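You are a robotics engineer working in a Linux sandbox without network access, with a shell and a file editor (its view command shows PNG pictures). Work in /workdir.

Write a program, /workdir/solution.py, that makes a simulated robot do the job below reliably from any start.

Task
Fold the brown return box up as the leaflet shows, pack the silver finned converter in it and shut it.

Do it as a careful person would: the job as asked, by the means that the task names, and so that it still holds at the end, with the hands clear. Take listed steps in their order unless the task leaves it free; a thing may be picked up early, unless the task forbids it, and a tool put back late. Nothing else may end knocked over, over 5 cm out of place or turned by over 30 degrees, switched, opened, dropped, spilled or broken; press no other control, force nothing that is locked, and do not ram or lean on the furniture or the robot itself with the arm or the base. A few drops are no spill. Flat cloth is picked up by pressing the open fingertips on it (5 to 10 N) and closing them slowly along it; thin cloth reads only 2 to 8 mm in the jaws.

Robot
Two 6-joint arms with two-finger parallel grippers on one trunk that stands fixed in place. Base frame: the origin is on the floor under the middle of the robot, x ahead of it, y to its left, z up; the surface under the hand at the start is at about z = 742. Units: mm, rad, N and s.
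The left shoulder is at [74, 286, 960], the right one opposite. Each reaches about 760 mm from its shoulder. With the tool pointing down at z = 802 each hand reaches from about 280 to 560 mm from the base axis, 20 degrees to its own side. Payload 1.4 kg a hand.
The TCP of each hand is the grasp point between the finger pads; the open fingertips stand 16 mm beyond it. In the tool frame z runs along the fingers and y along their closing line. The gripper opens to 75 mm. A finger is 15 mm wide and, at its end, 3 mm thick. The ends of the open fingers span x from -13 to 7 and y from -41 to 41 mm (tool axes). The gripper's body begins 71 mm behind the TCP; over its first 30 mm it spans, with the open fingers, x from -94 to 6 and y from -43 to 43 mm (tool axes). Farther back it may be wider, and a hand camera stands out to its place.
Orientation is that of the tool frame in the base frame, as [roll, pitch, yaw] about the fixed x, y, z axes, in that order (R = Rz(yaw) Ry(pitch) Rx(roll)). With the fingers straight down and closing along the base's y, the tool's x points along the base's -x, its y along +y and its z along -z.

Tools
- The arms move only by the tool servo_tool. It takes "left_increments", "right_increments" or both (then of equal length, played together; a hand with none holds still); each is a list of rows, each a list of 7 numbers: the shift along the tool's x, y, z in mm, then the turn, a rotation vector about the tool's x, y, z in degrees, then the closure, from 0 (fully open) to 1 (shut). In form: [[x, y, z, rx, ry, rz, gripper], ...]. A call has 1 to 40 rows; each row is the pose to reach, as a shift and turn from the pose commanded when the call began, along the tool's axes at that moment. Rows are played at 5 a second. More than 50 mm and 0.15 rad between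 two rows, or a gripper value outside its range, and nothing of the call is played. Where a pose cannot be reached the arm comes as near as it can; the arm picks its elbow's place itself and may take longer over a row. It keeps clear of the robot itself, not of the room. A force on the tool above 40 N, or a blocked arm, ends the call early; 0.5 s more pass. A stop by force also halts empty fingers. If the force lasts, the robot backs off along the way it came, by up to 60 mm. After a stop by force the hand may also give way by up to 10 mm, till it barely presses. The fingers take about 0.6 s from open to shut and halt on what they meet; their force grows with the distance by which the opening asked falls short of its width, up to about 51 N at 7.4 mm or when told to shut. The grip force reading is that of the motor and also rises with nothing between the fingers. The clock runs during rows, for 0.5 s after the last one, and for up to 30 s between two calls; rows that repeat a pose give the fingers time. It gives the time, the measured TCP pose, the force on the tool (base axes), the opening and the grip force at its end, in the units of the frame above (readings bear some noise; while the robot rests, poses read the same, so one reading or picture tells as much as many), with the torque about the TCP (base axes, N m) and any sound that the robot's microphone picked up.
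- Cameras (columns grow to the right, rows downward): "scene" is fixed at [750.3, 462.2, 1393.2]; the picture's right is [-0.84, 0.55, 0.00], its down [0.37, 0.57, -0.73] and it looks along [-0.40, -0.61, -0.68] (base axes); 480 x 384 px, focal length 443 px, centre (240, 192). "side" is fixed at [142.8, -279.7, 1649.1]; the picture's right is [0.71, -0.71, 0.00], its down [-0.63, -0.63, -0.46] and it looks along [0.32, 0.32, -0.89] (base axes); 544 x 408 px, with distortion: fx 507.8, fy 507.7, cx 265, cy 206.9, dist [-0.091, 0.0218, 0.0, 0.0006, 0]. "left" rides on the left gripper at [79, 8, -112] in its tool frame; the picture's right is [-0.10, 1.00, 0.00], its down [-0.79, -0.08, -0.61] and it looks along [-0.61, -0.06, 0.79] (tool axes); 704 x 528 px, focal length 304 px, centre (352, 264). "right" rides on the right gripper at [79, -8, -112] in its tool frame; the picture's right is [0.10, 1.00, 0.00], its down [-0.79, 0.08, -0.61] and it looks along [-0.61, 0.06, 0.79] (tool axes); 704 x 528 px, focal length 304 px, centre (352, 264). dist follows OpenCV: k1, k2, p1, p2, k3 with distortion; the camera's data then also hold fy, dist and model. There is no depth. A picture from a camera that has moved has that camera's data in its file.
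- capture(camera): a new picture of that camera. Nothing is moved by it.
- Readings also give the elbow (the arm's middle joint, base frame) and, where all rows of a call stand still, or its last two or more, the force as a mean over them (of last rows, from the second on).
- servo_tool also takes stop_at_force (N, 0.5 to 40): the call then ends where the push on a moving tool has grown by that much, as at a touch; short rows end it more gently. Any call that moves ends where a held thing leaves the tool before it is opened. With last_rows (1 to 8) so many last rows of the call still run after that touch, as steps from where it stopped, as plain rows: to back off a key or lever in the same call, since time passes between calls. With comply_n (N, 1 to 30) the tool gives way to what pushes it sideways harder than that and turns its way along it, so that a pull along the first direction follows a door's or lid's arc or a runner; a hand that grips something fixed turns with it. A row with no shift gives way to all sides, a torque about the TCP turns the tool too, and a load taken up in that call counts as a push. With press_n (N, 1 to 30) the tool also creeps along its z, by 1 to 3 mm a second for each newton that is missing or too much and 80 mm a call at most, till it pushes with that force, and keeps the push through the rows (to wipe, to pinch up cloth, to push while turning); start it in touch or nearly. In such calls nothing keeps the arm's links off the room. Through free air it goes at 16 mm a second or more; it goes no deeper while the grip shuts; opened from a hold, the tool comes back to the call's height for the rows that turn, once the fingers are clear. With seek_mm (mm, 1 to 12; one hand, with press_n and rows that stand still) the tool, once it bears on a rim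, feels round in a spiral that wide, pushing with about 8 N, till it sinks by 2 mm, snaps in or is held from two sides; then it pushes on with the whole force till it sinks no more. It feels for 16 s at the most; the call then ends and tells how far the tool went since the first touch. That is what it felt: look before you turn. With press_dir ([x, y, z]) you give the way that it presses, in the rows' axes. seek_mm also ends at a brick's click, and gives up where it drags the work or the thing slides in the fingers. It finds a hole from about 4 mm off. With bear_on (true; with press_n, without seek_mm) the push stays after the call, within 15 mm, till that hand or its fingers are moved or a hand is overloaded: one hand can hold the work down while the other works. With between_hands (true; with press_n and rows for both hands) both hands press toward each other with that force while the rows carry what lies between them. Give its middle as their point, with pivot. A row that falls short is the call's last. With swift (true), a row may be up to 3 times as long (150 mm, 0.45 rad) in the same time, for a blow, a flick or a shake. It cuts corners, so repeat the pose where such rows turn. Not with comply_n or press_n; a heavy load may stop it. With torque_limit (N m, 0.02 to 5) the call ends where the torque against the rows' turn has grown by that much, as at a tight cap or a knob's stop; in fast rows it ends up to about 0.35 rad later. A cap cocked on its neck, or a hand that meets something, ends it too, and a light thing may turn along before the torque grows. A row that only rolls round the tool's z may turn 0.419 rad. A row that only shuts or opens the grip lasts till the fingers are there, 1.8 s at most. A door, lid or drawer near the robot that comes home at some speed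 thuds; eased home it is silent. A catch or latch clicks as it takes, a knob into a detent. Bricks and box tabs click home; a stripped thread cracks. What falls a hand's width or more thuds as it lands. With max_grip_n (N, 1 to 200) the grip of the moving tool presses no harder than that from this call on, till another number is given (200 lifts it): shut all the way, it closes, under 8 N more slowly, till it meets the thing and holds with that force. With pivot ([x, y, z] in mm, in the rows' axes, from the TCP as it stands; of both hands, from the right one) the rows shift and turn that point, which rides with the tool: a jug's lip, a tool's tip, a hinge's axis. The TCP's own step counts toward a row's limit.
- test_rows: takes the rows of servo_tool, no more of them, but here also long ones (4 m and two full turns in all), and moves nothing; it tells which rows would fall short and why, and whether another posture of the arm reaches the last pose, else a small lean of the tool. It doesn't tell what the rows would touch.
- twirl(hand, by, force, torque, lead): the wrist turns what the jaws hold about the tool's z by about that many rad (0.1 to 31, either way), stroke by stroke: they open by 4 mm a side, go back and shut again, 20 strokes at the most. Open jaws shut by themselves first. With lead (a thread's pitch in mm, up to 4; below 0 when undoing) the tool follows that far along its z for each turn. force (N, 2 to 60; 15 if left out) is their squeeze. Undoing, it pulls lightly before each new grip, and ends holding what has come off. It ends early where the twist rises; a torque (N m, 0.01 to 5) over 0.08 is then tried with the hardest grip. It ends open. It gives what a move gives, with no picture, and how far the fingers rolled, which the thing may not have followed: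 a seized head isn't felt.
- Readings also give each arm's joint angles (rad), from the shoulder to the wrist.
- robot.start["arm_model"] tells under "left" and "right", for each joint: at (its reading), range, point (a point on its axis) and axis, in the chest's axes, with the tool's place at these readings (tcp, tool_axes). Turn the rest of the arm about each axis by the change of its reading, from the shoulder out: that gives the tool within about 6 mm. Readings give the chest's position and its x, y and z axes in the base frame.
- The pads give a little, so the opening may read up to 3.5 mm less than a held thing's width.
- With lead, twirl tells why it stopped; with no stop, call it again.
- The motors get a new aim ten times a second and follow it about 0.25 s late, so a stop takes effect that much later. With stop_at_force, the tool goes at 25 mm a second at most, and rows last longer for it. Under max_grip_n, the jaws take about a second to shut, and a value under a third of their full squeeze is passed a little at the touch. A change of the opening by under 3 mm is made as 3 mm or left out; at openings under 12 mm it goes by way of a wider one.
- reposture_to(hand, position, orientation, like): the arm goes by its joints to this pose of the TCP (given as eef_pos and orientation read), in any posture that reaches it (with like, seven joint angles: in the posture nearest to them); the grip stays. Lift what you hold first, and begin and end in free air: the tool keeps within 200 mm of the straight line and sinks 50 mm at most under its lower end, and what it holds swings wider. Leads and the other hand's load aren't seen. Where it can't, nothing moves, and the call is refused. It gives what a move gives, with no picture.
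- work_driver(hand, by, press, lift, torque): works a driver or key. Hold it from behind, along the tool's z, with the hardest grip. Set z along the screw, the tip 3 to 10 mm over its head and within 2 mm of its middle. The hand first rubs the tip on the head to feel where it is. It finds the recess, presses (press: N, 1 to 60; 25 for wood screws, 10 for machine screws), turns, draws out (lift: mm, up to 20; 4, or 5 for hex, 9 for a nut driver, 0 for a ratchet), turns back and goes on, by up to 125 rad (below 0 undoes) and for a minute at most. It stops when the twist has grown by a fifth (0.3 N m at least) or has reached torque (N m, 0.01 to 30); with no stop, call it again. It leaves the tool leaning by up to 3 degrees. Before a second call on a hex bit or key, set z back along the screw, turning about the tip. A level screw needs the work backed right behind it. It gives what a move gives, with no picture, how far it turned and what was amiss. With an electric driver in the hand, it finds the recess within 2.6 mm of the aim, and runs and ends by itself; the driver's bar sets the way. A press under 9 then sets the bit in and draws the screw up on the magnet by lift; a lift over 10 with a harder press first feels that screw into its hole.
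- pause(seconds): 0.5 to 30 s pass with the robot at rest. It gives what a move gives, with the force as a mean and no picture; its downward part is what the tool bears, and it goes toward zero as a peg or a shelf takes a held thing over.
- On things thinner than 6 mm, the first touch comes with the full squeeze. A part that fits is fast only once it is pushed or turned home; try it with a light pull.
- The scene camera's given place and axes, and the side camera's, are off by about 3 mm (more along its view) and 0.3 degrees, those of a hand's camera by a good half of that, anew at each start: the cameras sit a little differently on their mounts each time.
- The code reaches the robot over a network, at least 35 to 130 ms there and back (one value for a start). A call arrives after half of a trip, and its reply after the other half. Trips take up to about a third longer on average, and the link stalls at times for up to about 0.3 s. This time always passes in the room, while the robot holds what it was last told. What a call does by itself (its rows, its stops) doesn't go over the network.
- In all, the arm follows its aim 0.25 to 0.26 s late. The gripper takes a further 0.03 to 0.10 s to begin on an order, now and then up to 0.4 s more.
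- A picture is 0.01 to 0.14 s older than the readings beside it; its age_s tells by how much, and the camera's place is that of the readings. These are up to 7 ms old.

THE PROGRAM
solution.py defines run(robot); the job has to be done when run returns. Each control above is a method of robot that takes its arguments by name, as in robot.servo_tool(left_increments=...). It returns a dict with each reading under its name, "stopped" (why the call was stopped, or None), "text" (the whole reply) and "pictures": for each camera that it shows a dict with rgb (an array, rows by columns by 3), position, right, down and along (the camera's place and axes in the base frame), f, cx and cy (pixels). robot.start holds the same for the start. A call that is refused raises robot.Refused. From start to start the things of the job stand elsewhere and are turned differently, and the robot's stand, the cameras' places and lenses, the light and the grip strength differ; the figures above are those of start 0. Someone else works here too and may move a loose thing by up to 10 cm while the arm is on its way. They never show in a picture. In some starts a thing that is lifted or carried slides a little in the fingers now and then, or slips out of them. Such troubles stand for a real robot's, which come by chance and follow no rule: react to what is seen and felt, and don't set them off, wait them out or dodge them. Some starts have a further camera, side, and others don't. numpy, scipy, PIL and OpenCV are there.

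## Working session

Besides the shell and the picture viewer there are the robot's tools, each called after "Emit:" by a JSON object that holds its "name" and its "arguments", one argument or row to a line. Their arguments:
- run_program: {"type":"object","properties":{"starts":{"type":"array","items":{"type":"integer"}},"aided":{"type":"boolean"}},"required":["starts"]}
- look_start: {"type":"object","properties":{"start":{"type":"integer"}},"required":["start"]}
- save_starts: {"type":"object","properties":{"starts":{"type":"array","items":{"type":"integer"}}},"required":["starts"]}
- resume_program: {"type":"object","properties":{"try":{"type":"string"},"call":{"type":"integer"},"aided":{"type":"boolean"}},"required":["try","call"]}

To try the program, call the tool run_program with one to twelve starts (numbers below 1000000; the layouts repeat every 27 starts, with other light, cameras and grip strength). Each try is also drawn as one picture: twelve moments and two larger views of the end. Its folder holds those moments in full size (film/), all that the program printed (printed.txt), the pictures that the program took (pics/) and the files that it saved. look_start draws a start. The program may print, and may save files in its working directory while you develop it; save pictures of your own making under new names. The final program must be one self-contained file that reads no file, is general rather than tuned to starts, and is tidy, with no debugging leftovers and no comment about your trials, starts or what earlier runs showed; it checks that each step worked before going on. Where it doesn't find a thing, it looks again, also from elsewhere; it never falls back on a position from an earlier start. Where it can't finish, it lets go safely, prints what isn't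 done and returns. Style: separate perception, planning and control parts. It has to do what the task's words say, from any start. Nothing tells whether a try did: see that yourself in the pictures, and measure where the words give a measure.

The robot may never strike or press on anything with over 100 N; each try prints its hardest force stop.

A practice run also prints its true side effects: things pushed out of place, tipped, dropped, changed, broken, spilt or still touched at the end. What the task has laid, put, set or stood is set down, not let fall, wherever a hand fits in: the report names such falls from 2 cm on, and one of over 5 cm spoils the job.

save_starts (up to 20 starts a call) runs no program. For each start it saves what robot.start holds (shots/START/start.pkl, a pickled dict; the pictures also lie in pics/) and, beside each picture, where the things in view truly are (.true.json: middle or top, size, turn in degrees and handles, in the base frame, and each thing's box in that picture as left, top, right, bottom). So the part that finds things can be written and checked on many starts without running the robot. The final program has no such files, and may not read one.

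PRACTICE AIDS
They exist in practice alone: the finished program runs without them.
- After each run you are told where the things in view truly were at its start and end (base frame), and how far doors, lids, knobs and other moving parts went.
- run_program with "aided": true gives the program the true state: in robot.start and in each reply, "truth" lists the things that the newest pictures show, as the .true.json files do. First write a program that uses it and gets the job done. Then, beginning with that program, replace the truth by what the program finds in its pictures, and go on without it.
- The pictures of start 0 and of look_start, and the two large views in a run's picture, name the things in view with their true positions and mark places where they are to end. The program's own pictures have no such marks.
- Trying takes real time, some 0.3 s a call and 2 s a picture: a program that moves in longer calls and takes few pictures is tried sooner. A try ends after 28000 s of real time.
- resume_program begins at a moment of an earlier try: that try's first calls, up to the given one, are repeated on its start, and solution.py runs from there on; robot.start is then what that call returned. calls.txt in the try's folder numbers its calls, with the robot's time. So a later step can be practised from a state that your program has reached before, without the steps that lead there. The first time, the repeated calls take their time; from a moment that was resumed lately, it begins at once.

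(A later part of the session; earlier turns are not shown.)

```bash
cd /workdir; cat src/4_control.py src/6_job.py | head -c 29900
```

```text
# -------------------------------------------------------------------------------------- control

JOINT_STIFFNESS = np.array([80, 80, 80, 10, 10, 10.0])
LINK_FLEX = 0.06
MOST_LEAD, MOST_LEAD_TURN = 118, 0.44
FULL_GRIP = 200
NEAR_ENOUGH = 45


@dataclass(frozen=True)
class Aim:
    """The fingertips' true pose and opening, and the force that their point `contact` is to put on the work."""

    pose: np.ndarray
    opening: float
    force: np.ndarray = field(default_factory=lambda: np.zeros(3))
    contact: np.ndarray = field(default_factory=lambda: np.zeros(3))

    @property
    def point(self):
        return apply(self.pose, self.contact)

    def moved(self, offset):
        return replace(self, pose=shift(offset) @ self.pose)

    def eased(self, share=0.0):
        return replace(self, force=share * self.force)

    def pushing(self, force):
        return replace(self, force=np.array(force, float))

    def opened(self, opening):
        return replace(self, opening=opening)

    def raised(self, height):
        return self.eased().moved((0, 0, height))

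    def drawn_back(self, distance):
        return self.eased().moved(-distance * self.pose[:3, 2])


@dataclass(frozen=True)
class Stroke:
    """Aims to go through in rows of at most `step` mm and `turn` rad, and rows of rest after the last.

    With `within`, the hand is brought that near to each aim, in so many `tries`, before it goes on."""

    aims: list
    step: float = 30
    rest: int = 1
    turn: float = 0.12
    grip: float = None
    within: float = None
    tries: int = 3


def between(a, b, step, turn):
    gap = pose_gap(b.pose, a.pose)
    count = max(1, int(np.ceil(max(norm(gap[:3]) / step, norm(gap[3:]) / turn))))
    return [Aim(pose(twist(t * gap)[:3, :3] @ a.pose[:3, :3], a.pose[:3, 3] + t * gap[:3]),
                a.opening + t * (b.opening - a.opening), a.force + t * (b.force - a.force), b.contact)
            for t in np.arange(1, count + 1) / count]


class Arm:
    """One arm: its readings, its aim, and the joint command that lies beyond the aim by what the force needs."""

    def __init__(self, start, hand):
        self.hand, self.model = hand, ArmModel(start, hand)
        self.read(start)
        self.aim = Aim(np.eye(4), self.opening)
        self.settle()

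    def read(self, reply):
        self.reading, self.opening = read_pose(reply, self.hand), reply[self.hand + "_opening"]
        self.joints = self.model.chain.solve(self.reading, np.array(reply[self.hand + "_joint angles"])[MOVING_JOINTS])[0]

    def settle(self):
        """Take the measured pose as the commanded one, as the robot does when it stops a call."""
        self.command, self.commanded, self.planned = self.reading, self.joints, self.joints
        self.aim, self.bias = Aim(self.tips(), self.aim.opening), np.zeros(3)

    def recalibrate(self, errors, tips_in_camera):
        self.model.errors = errors
        if tips_in_camera is not None:
            self.model.tips_in_camera = tips_in_camera
        self.aim = replace(self.aim, pose=self.model.tips(self.planned))

    def tips(self):
        return self.model.tips(self.joints - LINK_FLEX * (self.commanded - self.joints))

    def shortfall(self, aim):
        return aim.point - apply(self.tips(), aim.contact)

    def path(self, stroke):
        aims = [replace(self.aim, pose=self.model.tips(self.planned))]
        for aim in stroke.aims:
            aims += between(aims[-1], aim, stroke.step, stroke.turn)
        return aims[1:] + aims[-1:] * stroke.rest

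    def swing(self, aim):
        """A path to the aim that is straight in the joints."""
        goal = self.model.posture(aim.pose, 0.03, NEAR_ENOUGH)
        if goal is None:
            raise Trouble(f"the {self.hand} hand cannot reach there")
        change = goal - self.planned
        return [Aim(self.model.tips(self.planned + t * change), self.aim.opening + t * (aim.opening - self.aim.opening))
                for t in np.linspace(0, 1, int(np.abs(change).max() / 0.1) + 3)[1:]] + [aim] * 2

    def rows(self, path):
        """For each row of the path: its aim, the joints that reach the aim, and the joints to command.

        The command may lead the hand only so far, or the robot would take the arm for blocked."""
        chain, planned, before, rows = self.model.chain, self.planned, self.commanded, []
        for aim in path:
            planned = self.model.solve(aim.pose, planned, 0.02, NEAR_ENOUGH)
            if planned is None:
                raise Trouble(f"the {self.hand} hand cannot reach there")
            T, points, axes = chain.frames(planned)
            lead = (1 + LINK_FLEX) * np.cross(axes, aim.point - points) @ aim.force / 1000 / JOINT_STIFFNESS
            ahead = pose_gap(chain.tcp(planned + lead), T)
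            lead /= max(1, norm(ahead[:3]) / MOST_LEAD, norm(ahead[3:]) / MOST_LEAD_TURN)
            commanded = np.clip(planned + lead, chain.low + 0.005, chain.high - 0.005)
            gap = pose_gap(chain.tcp(commanded), chain.tcp(before))
            parts = int(max(norm(gap[:3]) / 42, norm(gap[3:]) / 0.13)) + 1
            rows += [(aim, planned, before + (commanded - before) * (k + 1) / parts) for k in range(parts)]
            before = commanded
        return rows

    def increments(self, rows):
        gaps = [(inv(self.command) @ self.model.chain.tcp(commanded), aim.opening) for aim, _, commanded in rows]
        return [np.r_[T[:3, 3], rotation_vector(T[:3, :3]) / DEG, np.clip(1 - opening / WIDE_OPEN, 0, 1)].tolist() for T, opening in gaps]

    def reached(self, row):
        self.aim, self.planned, self.commanded = row
        self.command = self.model.chain.tcp(self.commanded)


class Slipped(Trouble):
    """What the fingers held has left them."""

    def __init__(self, rest_of_path):
        super().__init__("what the fingers held slipped out")
        self.rest_of_path = rest_of_path


class Rig:
    """Both arms and their cameras."""

    def __init__(self, robot):
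        self.robot = robot
        self.arms = {hand: Arm(robot.start, hand) for hand in HANDS}
        self.clicks = 0
        self.adrift = set()

    def read(self, reply):
        for arm in self.arms.values():
            arm.read(reply)
        self.clicks += sum(line.count("click") for line in reply["text"].splitlines() if line.startswith("heard"))

    def play(self, hand, path, grip=None):
        arm = self.arms[hand]
        rows = arm.rows(path)
        options = {} if grip is None else {"max_grip_n": grip}
        for first in range(0, len(rows), 40):
            batch = rows[first:first + 40]
            try:
                reply = self.robot.servo_tool(**{hand + "_increments": arm.increments(batch)}, **options)
            except self.robot.Refused as refusal:
                raise Trouble(f"the robot refused a move: {refusal}")
            arm.reached(batch[-1])
            self.read(reply)
            if reply["stopped"]:
                for each in self.arms.values():
                    each.settle()
                row = re.search(r"row (\d+).*held thing", reply["stopped"])
                if row:
                    raise Slipped([aim for aim, _, _ in rows[first + int(row[1]) - 1:]])
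                self.adrift.update(HANDS)
                raise Trouble(reply["stopped"])
            if "out of reach" in reply["text"]:
                arm.settle()
                self.adrift.add(hand)
                raise Trouble(f"the {hand} hand was kept from its path")

    def play_through(self, hand, path, grip=None):
        """Play the path to its end. Card that gives way in the fingers halts both arms, so both take up their aims again."""
        other = self.arms[OTHER[hand]]
        for _ in range(5):
            held = other.aim
            try:
                return self.play(hand, path, grip)
            except Slipped as slip:
                path = slip.rest_of_path
                if held.force.any():
                    self.play(other.hand, other.path(Stroke([held.eased(0.5), held])))
        raise Trouble("the card keeps slipping in the fingers")

    def run(self, hand, *strokes):
        arm = self.arms[hand]
        for stroke in strokes:
            if stroke.within is None:
                arm.bias = np.zeros(3)
                self.play_through(hand, arm.path(stroke), stroke.grip)
            else:
                for aim in stroke.aims:
                    self.insist(arm, aim, stroke)

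    def insist(self, arm, aim, stroke):
        """What the hand falls short by is added to its command, and kept for the next aim."""
        for _ in range(stroke.tries):
            self.play_through(arm.hand, arm.path(Stroke([aim.moved(arm.bias)], 4, 0, 0.07)))
            shortfall = arm.shortfall(aim)
            if norm(shortfall) < stroke.within:
                return
            arm.bias = arm.bias + 0.8 * shortfall
            arm.bias *= min(1, 35 / norm(arm.bias))

    def hop(self, hand, aim):
        """Go to the aim through free air."""
        arm = self.arms[hand]
        arm.bias = np.zeros(3)
        if norm(pose_gap(aim.pose, arm.aim.pose) * POSE_WEIGHTS) > 8 or aim.opening != arm.aim.opening:
            self.play_through(hand, arm.swing(aim))

    def regain(self, hand):
        """Give a hand in free air a known command again."""
        arm = self.arms[hand]
        try:
            target = arm.reading
            reply = self.robot.reposture_to(hand=hand, position=target[:3, 3].tolist(),
                                            orientation=Rotation.from_matrix(target[:3, :3]).as_euler("xyz").tolist(),
                                            like=np.insert(arm.joints, 2, 0).tolist())
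        except self.robot.Refused:
            return
        arm.settle()
        self.read(reply)
        self.adrift.discard(hand)

    def view(self, hand):
        picture = self.robot.capture(camera=hand)["pictures"][hand]
        model = self.arms[hand].model
        joints = model.chain.solve(camera_pose(picture) @ inv(model.mount), self.arms[hand].joints)[0]
        return View(picture, hand, joints, model.camera(joints))


# -------------------------------------------------------------------------------------- the job

FRONT = ("front wall", "wall top", "inner wall")
PROPPED = ("left side", "right side", "left back ear", "right back ear")
LOCKED = {"front wall": 89, "wall top": 81, "inner wall": 98, "left side": 88, "right side": 88, "left front ear": 90, "right front ear": 90}
WINGS = ("right wing", "left wing")
FOLD_RANGES = {
    "left side": (0, 100), "right side": (0, 100), "left front ear": (0, 110), "right front ear": (0, 110),
    "left back ear": (-95, 110), "right back ear": (-95, 110), "front wall": (0, 92), "wall top": (0, 95), "inner wall": (0, 105),
    "back wall": (0, 92), "lid": (-5, 100), "left wing": (0, 110), "right wing": (0, 110), "flap": (0, 110),
}
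LOOKOUTS = ((165, 165), (110, 200), (210, 190))


@dataclass(frozen=True)
class Step:
    """A goal, the test that it is reached, the action that gets there, and the panels that may move meanwhile."""

    goal: str
    reached: object
    action: object
    panels: tuple = ()
    attempts: int = 4


class Job:
    def __init__(self, robot):
        self.rig = Rig(robot)
        self.arms = self.rig.arms
        self.models = {hand: arm.model for hand, arm in self.arms.items()}
        self.box = Box(WORK_CENTRE)
        self.strip = self.sites = self.converter = None
        self.holds = {}
        self.watched = ()
        self.attempt = 0
        self.creased_wings = set()
        self.packed = False

    def steps(self):
        def folded(name, least):
            return lambda: self.box.angles[name] * np.sign(least) >= abs(least)

        def box_at(site, distance=12, angle=6):
            return lambda: near(self.box.place, getattr(self.sites, site), distance, angle)

        yield Step("find the blank and calibrate the arms on it", lambda: self.sites is not None, self.calibrate)
        yield Step("put the converter out of the way", self.converter_parked, self.park_converter, attempts=7)
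        yield Step("lay the blank straight", box_at("sides"), lambda: self.drag(self.sites.sides), attempts=7)
        for hand in HANDS:
            name = f"{hand} side"
            yield Step(f"fold up the {name}", folded(name, 52), partial(self.fold_side, hand), (name,))
        for hand in HANDS[::-1]:
            side, front, back = (f"{hand} {part}" for part in ("side", "front ear", "back ear"))
            yield Step(f"fold in the {front}", folded(front, 72), partial(self.fold_ear, front, 160, 80), (side, front))
            yield Step(f"prop the {side} on its back ear", folded(back, -38), partial(self.fold_ear, back, -130, 88), (side, back))
        yield Step("turn the box crosswise", box_at("front"), self.turn_box, PROPPED, 6)
        yield Step("lift the front wall", folded("front wall", 17), self.lift_front, FRONT + PROPPED)
        yield Step("crease the front wall's top", lambda: sum(self.box.angles[name] for name in FRONT) > 65, self.bend_front, FRONT + PROPPED)
        yield Step("roll the inner wall in and lock its tabs", folded("front wall", 76), self.lock_front, FRONT + PROPPED)
        for hand in HANDS:
            name = f"{hand} back ear"
            yield Step(f"fold in the {name}", folded(name, 83), partial(self.fold_in_back_ear, name), (name,))
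        yield Step("raise the back wall", folded("back wall", 26), self.raise_back_wall, ("back wall", "lid"))
        for name in WINGS:
            yield Step(f"fold the {name}", folded(name, 66), partial(self.fold_wing, name), ("back wall", name))
        for name in WINGS:
            yield Step(f"crease the {name}", lambda name=name: name in self.creased_wings, partial(self.crease_wing, name), ("back wall", name))
        yield Step("fold the flap", folded("flap", 56), self.fold_flap, ("back wall", "lid", "flap"))
        yield Step("pack the converter", lambda: self.packed, self.pack, ("back wall",), attempts=6)
        yield Step("shut the lid", lambda: self.box.angles["back wall"] > 78 < self.box.angles["lid"], self.shut, ("back wall", "lid"))

    def achieve(self, step):
        """Work at a step until a look at the box shows that it is done."""
        self.watched = step.panels
        for self.attempt in range(step.attempts):
            if step.reached():
                return True
            try:
                step.action()
                self.look()
            except Trouble as trouble:
                print(f"Trying to {step.goal}: {trouble}.")
                self.start_afresh()
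        return step.reached()

    def start_afresh(self):
        self.let_go()
        try:
            if self.sites is not None:
                self.look()
        except Trouble as trouble:
            print(f"Looking again: {trouble}.")

    def let_go(self):
        """Both hands let go of what they hold and draw clear of the box."""
        for hand in sorted(HANDS, key=lambda hand: hand in self.holds):
            for _ in range(3):
                try:
                    self.release(hand)
                    break
                except Trouble as trouble:
                    print(f"Drawing back the {hand} hand: {trouble}.")

    # Looking

    def free_hands(self):
        """The hands that hold nothing; the one that reaches farther across comes first."""
        return sorted(set(HANDS) - set(self.holds), key=lambda hand: SIDE_OF[hand] * (self.arms[hand].aim.point[1] - self.box.place[1]))

    def views_from(self, place, out, height, opening=0):
        """Views by the free hands alone: an arm under load bends, which puts its camera off."""
        hands = self.free_hands()
        for hand in hands:
            self.rig.hop(hand, perch(hand, place, out, height, opening))
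        return [self.rig.view(hand) for hand in hands]

    def look(self):
        """Find the box anew, from other places too if need be."""
        ranges = {name: FOLD_RANGES[name] for name in self.watched}
        for lookout in LOOKOUTS:
            views = self.views_from(self.box.place, *lookout)
            box = fit_box(views, self.box, ranges)
            if misfit(views, box) > POOR_FIT:
                box = fit_box(views, search_box(views, self.box, 130, 60), ranges)
            if misfit(views, box) <= POOR_FIT:
                self.box = box
                return views
        raise Trouble("the box is not to be seen")

    def check_box_in_place(self):
        before = self.box.place
        self.look()
        if not near(before, self.box.place, 12, 7):
            raise Trouble("the box has moved")

    def find_blank(self):
        for offset in (0, -70, 70):
            views = self.views_from(WORK_CENTRE + (0, offset, 0), 130, 200, WIDE_OPEN)
            for view in views:
                box = search_box([view], Box(WORK_CENTRE), 200, 180)
                if blank_in_camera(view, box) is not None:
                    return box
        raise Trouble("the blank is not to be seen")

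    def calibrate(self):
        """Both cameras view the flat blank from many postures, which tells where the hands truly are."""
        self.box = self.find_blank()
        views = self.views_from(self.box.place, *LOOKOUTS[0], WIDE_OPEN)
        for hand in HANDS:
            self.rig.hop(OTHER[hand], aside(OTHER[hand], self.box.place))
            for aim in calibration_aims(self.models[hand], hand, self.box):
                self.rig.hop(hand, aim)
                views.append(self.rig.view(hand))
            self.rig.hop(hand, perch(hand, self.box.place))
        views += self.views_from(self.box.place, *LOOKOUTS[0], WIDE_OPEN)
        poses = [blank_in_camera(view, search_box([view], self.box, 60, 18)) for view in views]
        sightings = [(view, *found) for view, found in zip(views, poses) if found is not None]
        if min(sum(view.hand == hand for view, _, _ in sightings) for hand in HANDS) < 12:
            raise Trouble("the blank shows in too few pictures")
        errors, place, misses = calibrate(self.models, sightings, self.box.place)
        if np.percentile(misses, 90) > 12:
            raise Trouble("the blank has moved")
        for hand, arm in self.arms.items():
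            tips = tips_in_camera(arm.model, [view for view in views if view.hand == hand])
            arm.recalibrate(errors[hand], tips)
        for view in views:
            view.camera = self.models[view.hand].camera(view.joints)
        self.box = Box(place)
        self.strip = find_strip(views, self.box)
        self.sites = choose_sites(self.strip)

    def locate_converter(self):
        """Look for the converter where it was seen last, then all over the strip."""
        self.let_go()
        spots = [(self.strip.front + x, self.strip.right + y) for x, y in ((130, 110), (250, 130), (60, 190), (250, 280), (130, 300))]
        for x, y in ([] if self.converter is None else [self.converter[:2] + (0, 60)]) + spots:
            self.converter = find_converter(self.views_from((x, y), 110, 190), self.strip, np.array([x + 40, y - 30]), 250)
            if self.converter is not None:
                return
        raise Trouble("the converter is not to be seen")

    # Holding and working

    def release(self, hand):
        """The hand lets go, draws back along its fingers and rises."""
        arm = self.arms[hand]
        aim = arm.aim.eased()
        if aim.point[2] < TABLE + 100:
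            loose = aim.opened(max(aim.opening, 24) if arm.opening > 1.2 else 0)
            away = loose.raised(6).drawn_back(45)
            self.rig.run(hand, Stroke([arm.aim.eased(0.5), aim], 10, 0), Stroke([loose], rest=2, grip=FULL_GRIP),
                         Stroke([loose.raised(6), away, away.raised(max(TABLE + 105 - away.point[2], 0))], 15, 0))
        self.holds.pop(hand, None)
        if hand in self.rig.adrift:
            self.rig.regain(hand)

    def hold(self, hand, plan):
        """Hold the box down at the planned spot, unless the hand does so already."""
        if self.holds.get(hand) is plan:
            return
        self.let_go()
        self.holds[hand] = plan
        self.rig.hop(OTHER[hand], perch(OTHER[hand], self.box.place))
        self.rig.hop(hand, plan(self.box, hand).raised(67))
        self.check_box_in_place()
        self.rig.run(hand, *press_strokes(plan(self.box, hand)))
        self.check_box_in_place()

    def clamp(self):
        """The right hand takes the box by its doubled front wall, unless it has it already."""
        if self.holds.get("right") is on_front_wall:
            return
        self.let_go()
        self.look()
        self.holds["right"] = on_front_wall
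        self.perform("right", [Stroke([on_front_wall(self.box, z, 36) for z in (85, 52)]), Stroke([on_front_wall(self.box, 14, 36)], 10),
                               Stroke([on_front_wall(self.box, 14, 0)], rest=6, grip=30)])
        if not 5 < self.arms["right"].opening < 14:
            raise Trouble("the fingers missed the front wall")
        self.check_box_in_place()

    def perform(self, hand, strokes):
        self.rig.hop(hand, strokes[0].aims[0])
        self.rig.run(hand, *strokes)

    def pinch(self, hand, pinch):
        self.perform(hand, pinch.take)
        if not 0.8 < self.arms[hand].opening < 5:
            raise Trouble("the fingers missed the card")
        self.rig.run(hand, *pinch.turn, *pinch.let_go)

    def expect(self, angles):
        self.box = self.box.folded(angles)

    def move_box_by_clamp(self, site):
        self.clamp()
        if not near(self.box.place, site, 12, 6):
            grasp = inv(self.box.frame) @ self.arms["right"].aim.pose
            start, end = (Aim(frame @ grasp, 0) for frame in (self.box.frame, on_table(site)))
            self.rig.run("right", Stroke([start.raised(4), end.raised(4), end.pushing((0, 0, -10))], 10, 2, 0.06))
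            self.box = self.box.at(site)
            self.look()

    def carry_converter(self, plan):
        """Take the converter where it is seen from right above it, and set it down as planned."""
        for _ in range(3):
            carry = plan(self.converter)
            if carry is None:
                raise Trouble("the converter is out of reach")
            hand, arm, before = carry.hand, self.arms[carry.hand], self.converter
            self.rig.hop(OTHER[hand], aside(OTHER[hand], self.box.place))
            self.rig.hop(hand, carry.take.opened(WIDE_OPEN).raised(67))
            self.converter = find_converter([self.rig.view(hand)], self.strip, before, 130)
            if self.converter is None:
                raise Trouble("the converter is gone")
            if norm(self.converter[:2] - before[:2]) < 25 and abs(wrap(self.converter[2] - before[2], 180)) < 15:
                break
        carry = plan(self.converter)
        if carry is None or carry.hand != hand:
            raise Trouble("the converter has moved")
        self.perform(hand, [Stroke([carry.take.opened(WIDE_OPEN).raised(height) for height in (67, 35)], within=3, tries=2)])
        self.rig.run(hand, Stroke([carry.take.opened(WIDE_OPEN).moved(arm.bias * (1, 1, 0))], 12), Stroke([carry.take], rest=5, grip=FULL_GRIP))
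        if not 44 < arm.opening < 55:
            self.open_and_rise(hand, WIDE_OPEN)
            raise Trouble("the fingers missed the converter")
        try:
            self.rig.play(hand, arm.path(Stroke(carry.way, 12)))
            self.rig.run(hand, Stroke(carry.way[-1:], within=2))
            self.rig.play(hand, arm.path(Stroke([carry.put.moved(arm.bias * (1, 1, 0))], 6, 2)))
            self.converter = np.r_[carry.put.point[:2], wrap(place_of(carry.put.pose)[2], 180)]
        except Trouble:
            if arm.opening > 40:
                self.rig.play(hand, arm.path(Stroke([arm.aim.moved((0, 0, carry.put.point[2] - arm.aim.point[2]))], 6)))
            raise
        finally:
            self.open_and_rise(hand, 57)

    def open_and_rise(self, hand, opening):
        loose = self.arms[hand].aim.eased().opened(opening)
        self.rig.run(hand, Stroke([loose], rest=3), Stroke([loose.raised(70)], 10, 0))

    # The steps' actions

    def converter_parked(self):
        return self.converter is not None and near(self.converter, self.sites.parking, 28, 14)

    def park_converter(self):
        if covers(self.box, self.sites.parking, 45):
            return self.drag(self.box.place + (0, 70, 0))
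        self.locate_converter()
        if not self.converter_parked():
            self.carry_converter(partial(plan_parking, self.models, self.strip, self.sites.parking))
            self.locate_converter()

    def drag(self, goal):
        route = drag_route(self.strip, self.box, goal)
        hand, strokes = drag_strokes(self.models, route)
        self.rig.hop(OTHER[hand], aside(OTHER[hand], self.box.place))
        self.perform(hand, strokes)
        self.box = self.box.at(route[-1])

    def fold_side(self, hand):
        self.hold(OTHER[hand], hold_on_base)
        self.perform(hand, side_strokes(self.box, hand, 18 + self.attempt))
        self.expect({f"{hand} side": 69})

    def fold_ear(self, name, goal, wall_angle):
        hand = name.split()[0]
        self.hold(OTHER[hand], hold_on_lid)
        pinch = ear_pinch(self.models[hand], self.box, name, goal, wall_angle)
        self.pinch(hand, pinch)
        self.expect({name: spring_back(pinch.angle)})
        if goal < 0:
            self.expect({f"{hand} side": 80})

    def turn_box(self):
        self.let_go()
        self.look()
        hand, pinch, end = carry_by_side(self.models, self.box, self.sites.front)
        self.rig.hop(OTHER[hand], aside(OTHER[hand], self.box.place))
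        self.pinch(hand, pinch)
        self.box = end

    def lift_front(self):
        self.hold("left", hold_between_ears)
        self.perform("right", front_lift_strokes(self.box, 12 + 2 * self.attempt))
        self.expect({"front wall": 36, "wall top": 2})

    def bend_front(self):
        self.hold("left", hold_between_ears)
        self.perform("right", front_bend_strokes(self.box))
        self.expect({"front wall": 53, "wall top": 33, "inner wall": 8})

    def lock_front(self):
        """The right hand holds the inner wall over the slots while the left presses the tabs home."""
        self.hold("left", hold_between_ears)
        self.rig.clicks = 0
        self.perform("right", front_roll_strokes(self.box))
        self.expect({"front wall": 53, "wall top": 42, "inner wall": 66})
        self.holds.clear()
        *press, leave = wall_top_strokes(self.box)
        try:
            for grip in (12, 22, 8):
                take, slide = tab_strokes(self.box, grip)
                for hand, strokes in (("right", take), ("left", press), ("right", slide)):
                    if not self.rig.clicks or hand == "left":
                        self.rig.run(hand, *strokes)
                press = []
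        finally:
            if self.rig.clicks:
                self.expect(LOCKED)
        self.rig.run("left", leave)
        self.rig.run("right", Stroke([on_front_wall(self.box, 10, 20, v=FRONT_LINE, lean=10)], 8, 2, grip=FULL_GRIP),
                     Stroke([on_front_wall(self.box, 80, 28, v=FRONT_LINE)], 8, 0))

    def fold_in_back_ear(self, name):
        self.hold("right", hold_on_front_wall)
        pinch = ear_pinch(self.models["left"], self.box, name, 172, 88, 9)
        self.pinch("left", pinch)
        self.expect({name: spring_back(min(pinch.angle, 160))})

    def raise_back_wall(self):
        self.clamp()
        level = self.arms["right"].aim.eased()
        reach, swing = lid_raise_strokes(self.box)
        self.rig.run("right", Stroke([pitched(self.box, level, 10)], 5, 1, 0.04))
        try:
            self.perform("left", reach)
        finally:
            self.rig.run("right", Stroke([level.pushing((0, 0, -8))], 5, 1, 0.04))
        self.rig.run("left", *swing)
        self.expect({"back wall": 43})

    def fold_wing(self, name):
        self.move_box_by_clamp(self.sites.left_wing if name == "left wing" else self.sites.right_wing)
        pinch = wing_pinch(self.models["left"], self.box, name)
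        self.pinch("left", pinch)
        self.expect({name: spring_back(pinch.angle)})

    def crease_wing(self, name):
        self.move_box_by_clamp(self.sites.packing)
        self.rig.run("right", Stroke([self.arms["right"].aim.pushing((0, 0, -20))], 5))
        *squeeze, let_go = wing_squeeze_strokes(self.box, name)
        self.perform("left", squeeze)
        if 4 < self.arms["left"].opening < 8.5:
            self.creased_wings.add(name)
            self.expect({name: 94})
        self.rig.run("left", let_go)

    def fold_flap(self):
        self.hold("right", hold_on_front_wall)
        pinch = flap_pinch(self.models["left"], self.box)
        self.pinch("left", pinch)
        self.expect({"flap": spring_back(pinch.angle), "back wall": 22})

    def converter_in_box(self):
        place = find_converter(self.look(), self.strip, self.box.place, 40, TABLE + CARD)
        return place is not None and abs(wrap(place[2] - self.box.place[2] - 90, 180)) < 25

    def pack(self):
        self.let_go()
        if self.attempt == 0 or not self.converter_in_box():
            self.locate_converter()
            self.look()
            turning, inside = apply(self.box.frame, [(-115, 0, 0), (1.7, 0, 0)])
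            self.carry_converter(lambda start: plan_carry(self.models, start, turning, (*inside[:2], self.box.place[2] + 90), CARD, 48))
        self.packed = self.converter_in_box()

    def shut(self):
        self.hold("right", hold_on_front_wall)
        self.perform("left", lid_over_strokes(self.box))
        self.holds.clear()
        for hand, stroke in tuck_strokes(self.box):
            self.rig.run(hand, stroke)
        self.expect({"back wall": 88, "lid": 93, "flap": 90
```

```bash
cd /workdir; cat src/4_control.py src/6_job.py | tail -c +29901; cat dev/wrap.py dev/looks.py dev/show.py src/mk.sh
```

```text
})


def run(robot):
    job = Job(robot)
    steps = list(job.steps())
    for index, step in enumerate(steps):
        if not job.achieve(step):
            job.let_go()
            print("Not done:", "; ".join(left.goal for left in steps[index:]) + ".")
            return
    print("The box is folded, packed and shut.")
# ---- development wrapper: logs estimates against the truth, saves states and views
import pickle, time, os
FROM = None
LAST = None
SHORT = {n: ''.join(w[0] for w in n.split()) for n in PANELS}; SHORT.update(flap='fl', lid='lid')
class Logged:
    def __init__(s, robot):
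        s.robot, s.start, s.Refused, s.calls, s.truth, s.fresh, s.log, s.t = robot, robot.start, robot.Refused, 0, {}, {}, [], 0
        s.note(robot.start)
    def note(s, r):
        s.t = r.get('time_s', s.t)
        if 'truth' in r:
            s.fresh = {t['name'].replace('brown return box', '').replace('lid wing', 'wing').replace('lid flap', 'flap').strip() or 'box': t for t in r['truth']}
            s.truth.update(s.fresh)
    def __getattr__(s, name):
        if name.startswith('__'): raise AttributeError(name)
        def call(**k):
            try: r = getattr(s.robot, name)(**k)
            except s.robot.Refused: s.calls += 1; raise
            s.calls += 1; s.note(r)
            if r.get('stopped'): print('   STOP call', s.calls, r['stopped'][:110])
            if name != 'capture':
                extra = [l for l in r['text'].splitlines() if l.startswith('heard') or 'reach' in l]
                if extra: print('   call', s.calls, extra[0][:130])
                s.log.append(dict(call=s.calls, name=name, text=r['text'], truth=s.fresh, hand=next((h for h in HANDS if h + '_increments' in k), None)))
            return r
        return call
def true_place(t):
    pairs = [((0, 0), t['box']['centre'][:2])] if 'box' in t else []
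    pairs += [(p, t[k]['pivot'][:2]) for k, p in (('left side', (0, 81.5)), ('right side', (0, -81.5)), ('front wall', (-49, 0)), ('back wall', (49, 0))) if k in t]
    if len(pairs) < 2: return None
    a, b = (np.array([complex(*p[i]) for p in pairs]) for i in (0, 1))
    w = np.angle(((b - b.mean()) * (a - a.mean()).conj()).sum()); c = b.mean() - a.mean() * np.exp(1j * w)
    return np.array([c.real, c.imag, w / DEG])
def r1(v): return np.round(np.array(v, float), 1).tolist()
class DevRig(Rig):
    def view(s, hand):
        picture = s.robot.capture(camera=hand)["pictures"][hand]; model = s.arms[hand].model
        joints = model.chain.solve(camera_pose(picture) @ inv(model.mount), s.arms[hand].joints)[0]
        v = View(picture, hand, joints, model.camera(joints)); v.raw = dict(picture={k: (np.uint8(x) if k == 'rgb' else x) for k, x in picture.items()}, hand=hand, joints=joints, call=s.robot.calls, truth=dict(s.robot.fresh))
        s.seen.append(v); return v
    def play(s, hand, path, grip=None):
        try: Rig.play(s, hand, path, grip)
        finally:
            a = s.arms[hand]; R = s.robot; B = inv(s.job.box.frame)
            if R.log: R.log[-1]['dev'] = 'aim %s is %s open %.1f' % (*('(%d %d %d)' % tuple(np.round(apply(B, p))) for p in (a.aim.point, apply(a.tips(), a.aim.contact))), a.opening)
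class DevJob(Job):
    def __init__(s, robot):
        Job.__init__(s, robot); s.rig.__class__ = DevRig; s.rig.seen = []; s.rig.job = s; s.looks = []
    def keep(s, kind, views, **more):
        s.looks.append(dict(kind=kind, views=[dict(v.raw, camera=v.camera) for v in views], truth=dict(s.rig.robot.truth), watched=s.watched, holds=list(s.holds), **more))
    def look(s):
        before = s.box; R = s.rig.robot; n = len(s.rig.seen)
        try: views = Job.look(s)
        except Trouble: s.keep('lost', s.rig.seen[n:], before=(before.place, before.angles)); raise
        t = {**views[0].raw['truth'], **R.fresh}; p = true_place(t)
        line = '  look %d (call %d) %s misfit %.2f' % (len(s.looks), R.calls, r1(s.box.place), misfit(views, s.box))
        if p is not None: line += ' err %s' % r1(s.box.place - p)
        print(line, ' '.join('%s %.0f/%s' % (SHORT[k], s.box.angles[k], '%.0f' % t[k]['now'] if k in t else '?') for k in PANELS if k in s.watched or (k in t and abs(t[k].get('now', 0) - s.box.angles[k]) > 9)), '(%d views)' % (len(s.rig.seen) - n) * (len(s.rig.seen) - n > len(views)))
        s.keep('look', views, before=(before.place, before.angles), after=(s.box.place, s.box.angles)); s.rig.seen.clear()
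        return views
    def calibrate(s):
        try: Job.calibrate(s)
        finally: s.keep('calibrate', s.rig.seen, after=(s.box.place, s.box.angles)); s.rig.seen.clear()
        print('  strip', r1(list(vars(s.strip).values())), {h: r1(m.errors[:6] / DEG) + r1((m.mount @ m.tips_in_camera)[:3, 3]) for h, m in s.models.items()})
_find, _calibrate = find_converter, calibrate
def calibrate(models, sightings, place):
    out = _calibrate(models, sightings, place); print('  sightings', len(sightings), 'misses', r1(np.percentile(out[2], (50, 90, 100)))); return out
def find_converter(views, strip, centre, distance, floor=TABLE):
    score, place = max(converter_match(view, strip, centre, distance, floor) for view in views); t = JOB.rig.robot.truth.get('silver finned converter')
    print('  converter %d' % len(JOB.looks), r1(place), 'score %.2f' % score, 'true', t and (t['centre'], t['yaw'], t.get('tilt')))
    JOB.keep('converter', views, args=(centre, distance, floor), strip=vars(strip)); JOB.rig.seen.clear(); return np.array(place) if score > CONVERTER_SCORE else None
def state(job):
    arms = {h: dict({k: v for k, v in vars(a).items() if k not in ('model', 'aim')}, aim=vars(a.aim), errors=a.model.errors, tips=a.model.tips_in_camera) for h, a in job.arms.items()}
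    return dict(start={k: v for k, v in job.rig.robot.start.items() if k != 'pictures'}, calls=job.rig.robot.calls, truth=job.rig.robot.truth, arms=arms, box=(job.box.place, job.box.angles), strip=job.strip and vars(job.strip),
                holds={h: f.__name__ for h, f in job.holds.items()}, converter=job.converter, creased=set(job.creased_wings), packed=job.packed)
def restore(job, S):
    for h, a in job.arms.items():
        d = dict(S['arms'][h]); a.model.errors, a.model.tips_in_camera = d.pop('errors'), d.pop('tips'); a.aim = Aim(**d.pop('aim')); vars(a).update(d)
    job.rig.robot.calls, job.rig.robot.truth = S['calls'], S['truth']; job.box = Box(*S['box']); job.strip = Strip(**S['strip']); job.sites = choose_sites(job.strip)
    job.holds = {h: globals()[f] for h, f in S['holds'].items()}; job.converter, job.creased_wings, job.packed = S['converter'], S['creased'], S['packed']
def run(robot):
    global JOB
    R = Logged(robot); first = 0
    if FROM:
        first = int(FROM[1]) + 1; S = pickle.load(open('/workdir/runs/%s/state_%s.pkl' % FROM, 'rb')); R.start = S['start']
    JOB = job = DevJob(R)
    if FROM: restore(job, S)
    steps = list(job.steps())
    try:
        for k, step in enumerate(steps):
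            if k < first: continue
            ok = job.achieve(step); print('== %d %s: %s, attempts %d, call %d, t %.0f' % (k, step.goal, 'ok' if ok else 'FAILED', job.attempt, R.calls, R.t), flush=True)
            if not ok: job.let_go(); return
            if k == LAST: pickle.dump(state(job), open('state_%d.pkl' % k, 'wb')); return
            pickle.dump(state(job), open('state_%d.pkl' % k, 'wb'))
    finally:
        for look in job.looks:
            for v in look['views']:
                if not isinstance(v['picture']['rgb'], bytes): v['picture']['rgb'] = cv2.imencode('.png', v['picture']['rgb'])[1].tobytes()
        pickle.dump(job.looks, open('looks.pkl', 'wb'))
        with open('trace.txt', 'w') as f:
            for e in R.log:
                t = e['truth']; p = true_place(t); force = [re.search(r'%s_force: (.*)' % h, e['text']) for h in (e['hand'], OTHER.get(e['hand']))]
                f.write('%d %s %s F%s | %s %s\n' % (e['call'], str(e['hand'])[0], e.get('dev', ''), ' o'.join(x[1].replace(',', '') for x in force if x), p is not None and r1(p) or '', ' '.join('%s%.0f' % (SHORT[k], t[k]['now']) for k in PANELS if k in t and abs(t[k].get('now', 0)) > 2)))
import sys; sys.path.insert(0,'/workdir/dev')
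from load import *
G=load(); globals().update(G); exec(open('/workdir/dev/vis.py').read())
exec('def true_place'+open('/workdir/dev/wrap.py').read().split('def true_place')[1].split('class DevRig')[0])
def looks(run): return pickle.load(open(glob.glob(f'/workdir/runs/{run}*/looks.pkl')[0],'rb'))
def view(v):
    p=dict(v['picture']); p['rgb']=cv2.imdecode(np.frombuffer(p['rgb'],np.uint8),1); V=View(p,v['hand'],v['joints'],v['camera']); V.raw=v; return V
def views(look): return [view(v) for v in look['views']]
def true_angles(look):
    t={}; [t.update(v['truth']) for v in look['views']]; t={**look['truth'],**t}
    return {k:t[k]['now'] for k in PANELS if k in t and 'now' in t[k]}
def true_box(look):
    t={}; [t.update(v['truth']) for v in look['views']]; return true_place(t)
import sys
exec(open('/workdir/dev/looks.py').read())
L=looks(sys.argv[1]); ims=[]
for i in map(int,sys.argv[2:]):
    l=L[i]
    for v in views(l)[-4:]:
        im=draw(v,Box(*l.get('after',l.get('before')))) if ('after' in l or 'before' in l) else classes(v)[0]
        cv2.putText(im,'%d %s'%(i,v.hand),(5,520),0,0.7,(0,255,255),2); ims.append(im)
montage(ims,2)
#!/bin/bash
# mk.sh [dev]  -> /workdir/solution.py
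cd /workdir/src; python3 - "$@" <<'P'
import glob,sys,os
parts=[open(f).read().strip('\n') for f in sorted(glob.glob('[0-9]_*.py'))]
if len(sys.argv)>1: parts.append(open('/workdir/dev/wrap.py').read().replace('FROM = None','FROM = %r'%(tuple(sys.argv[2:4]) or None,)).replace('LAST = None','LAST = %s'%os.environ.get('LAST')))
open('/workdir/solution.py','w').write('\n\n\n'.join(parts)+'\n')
P
```

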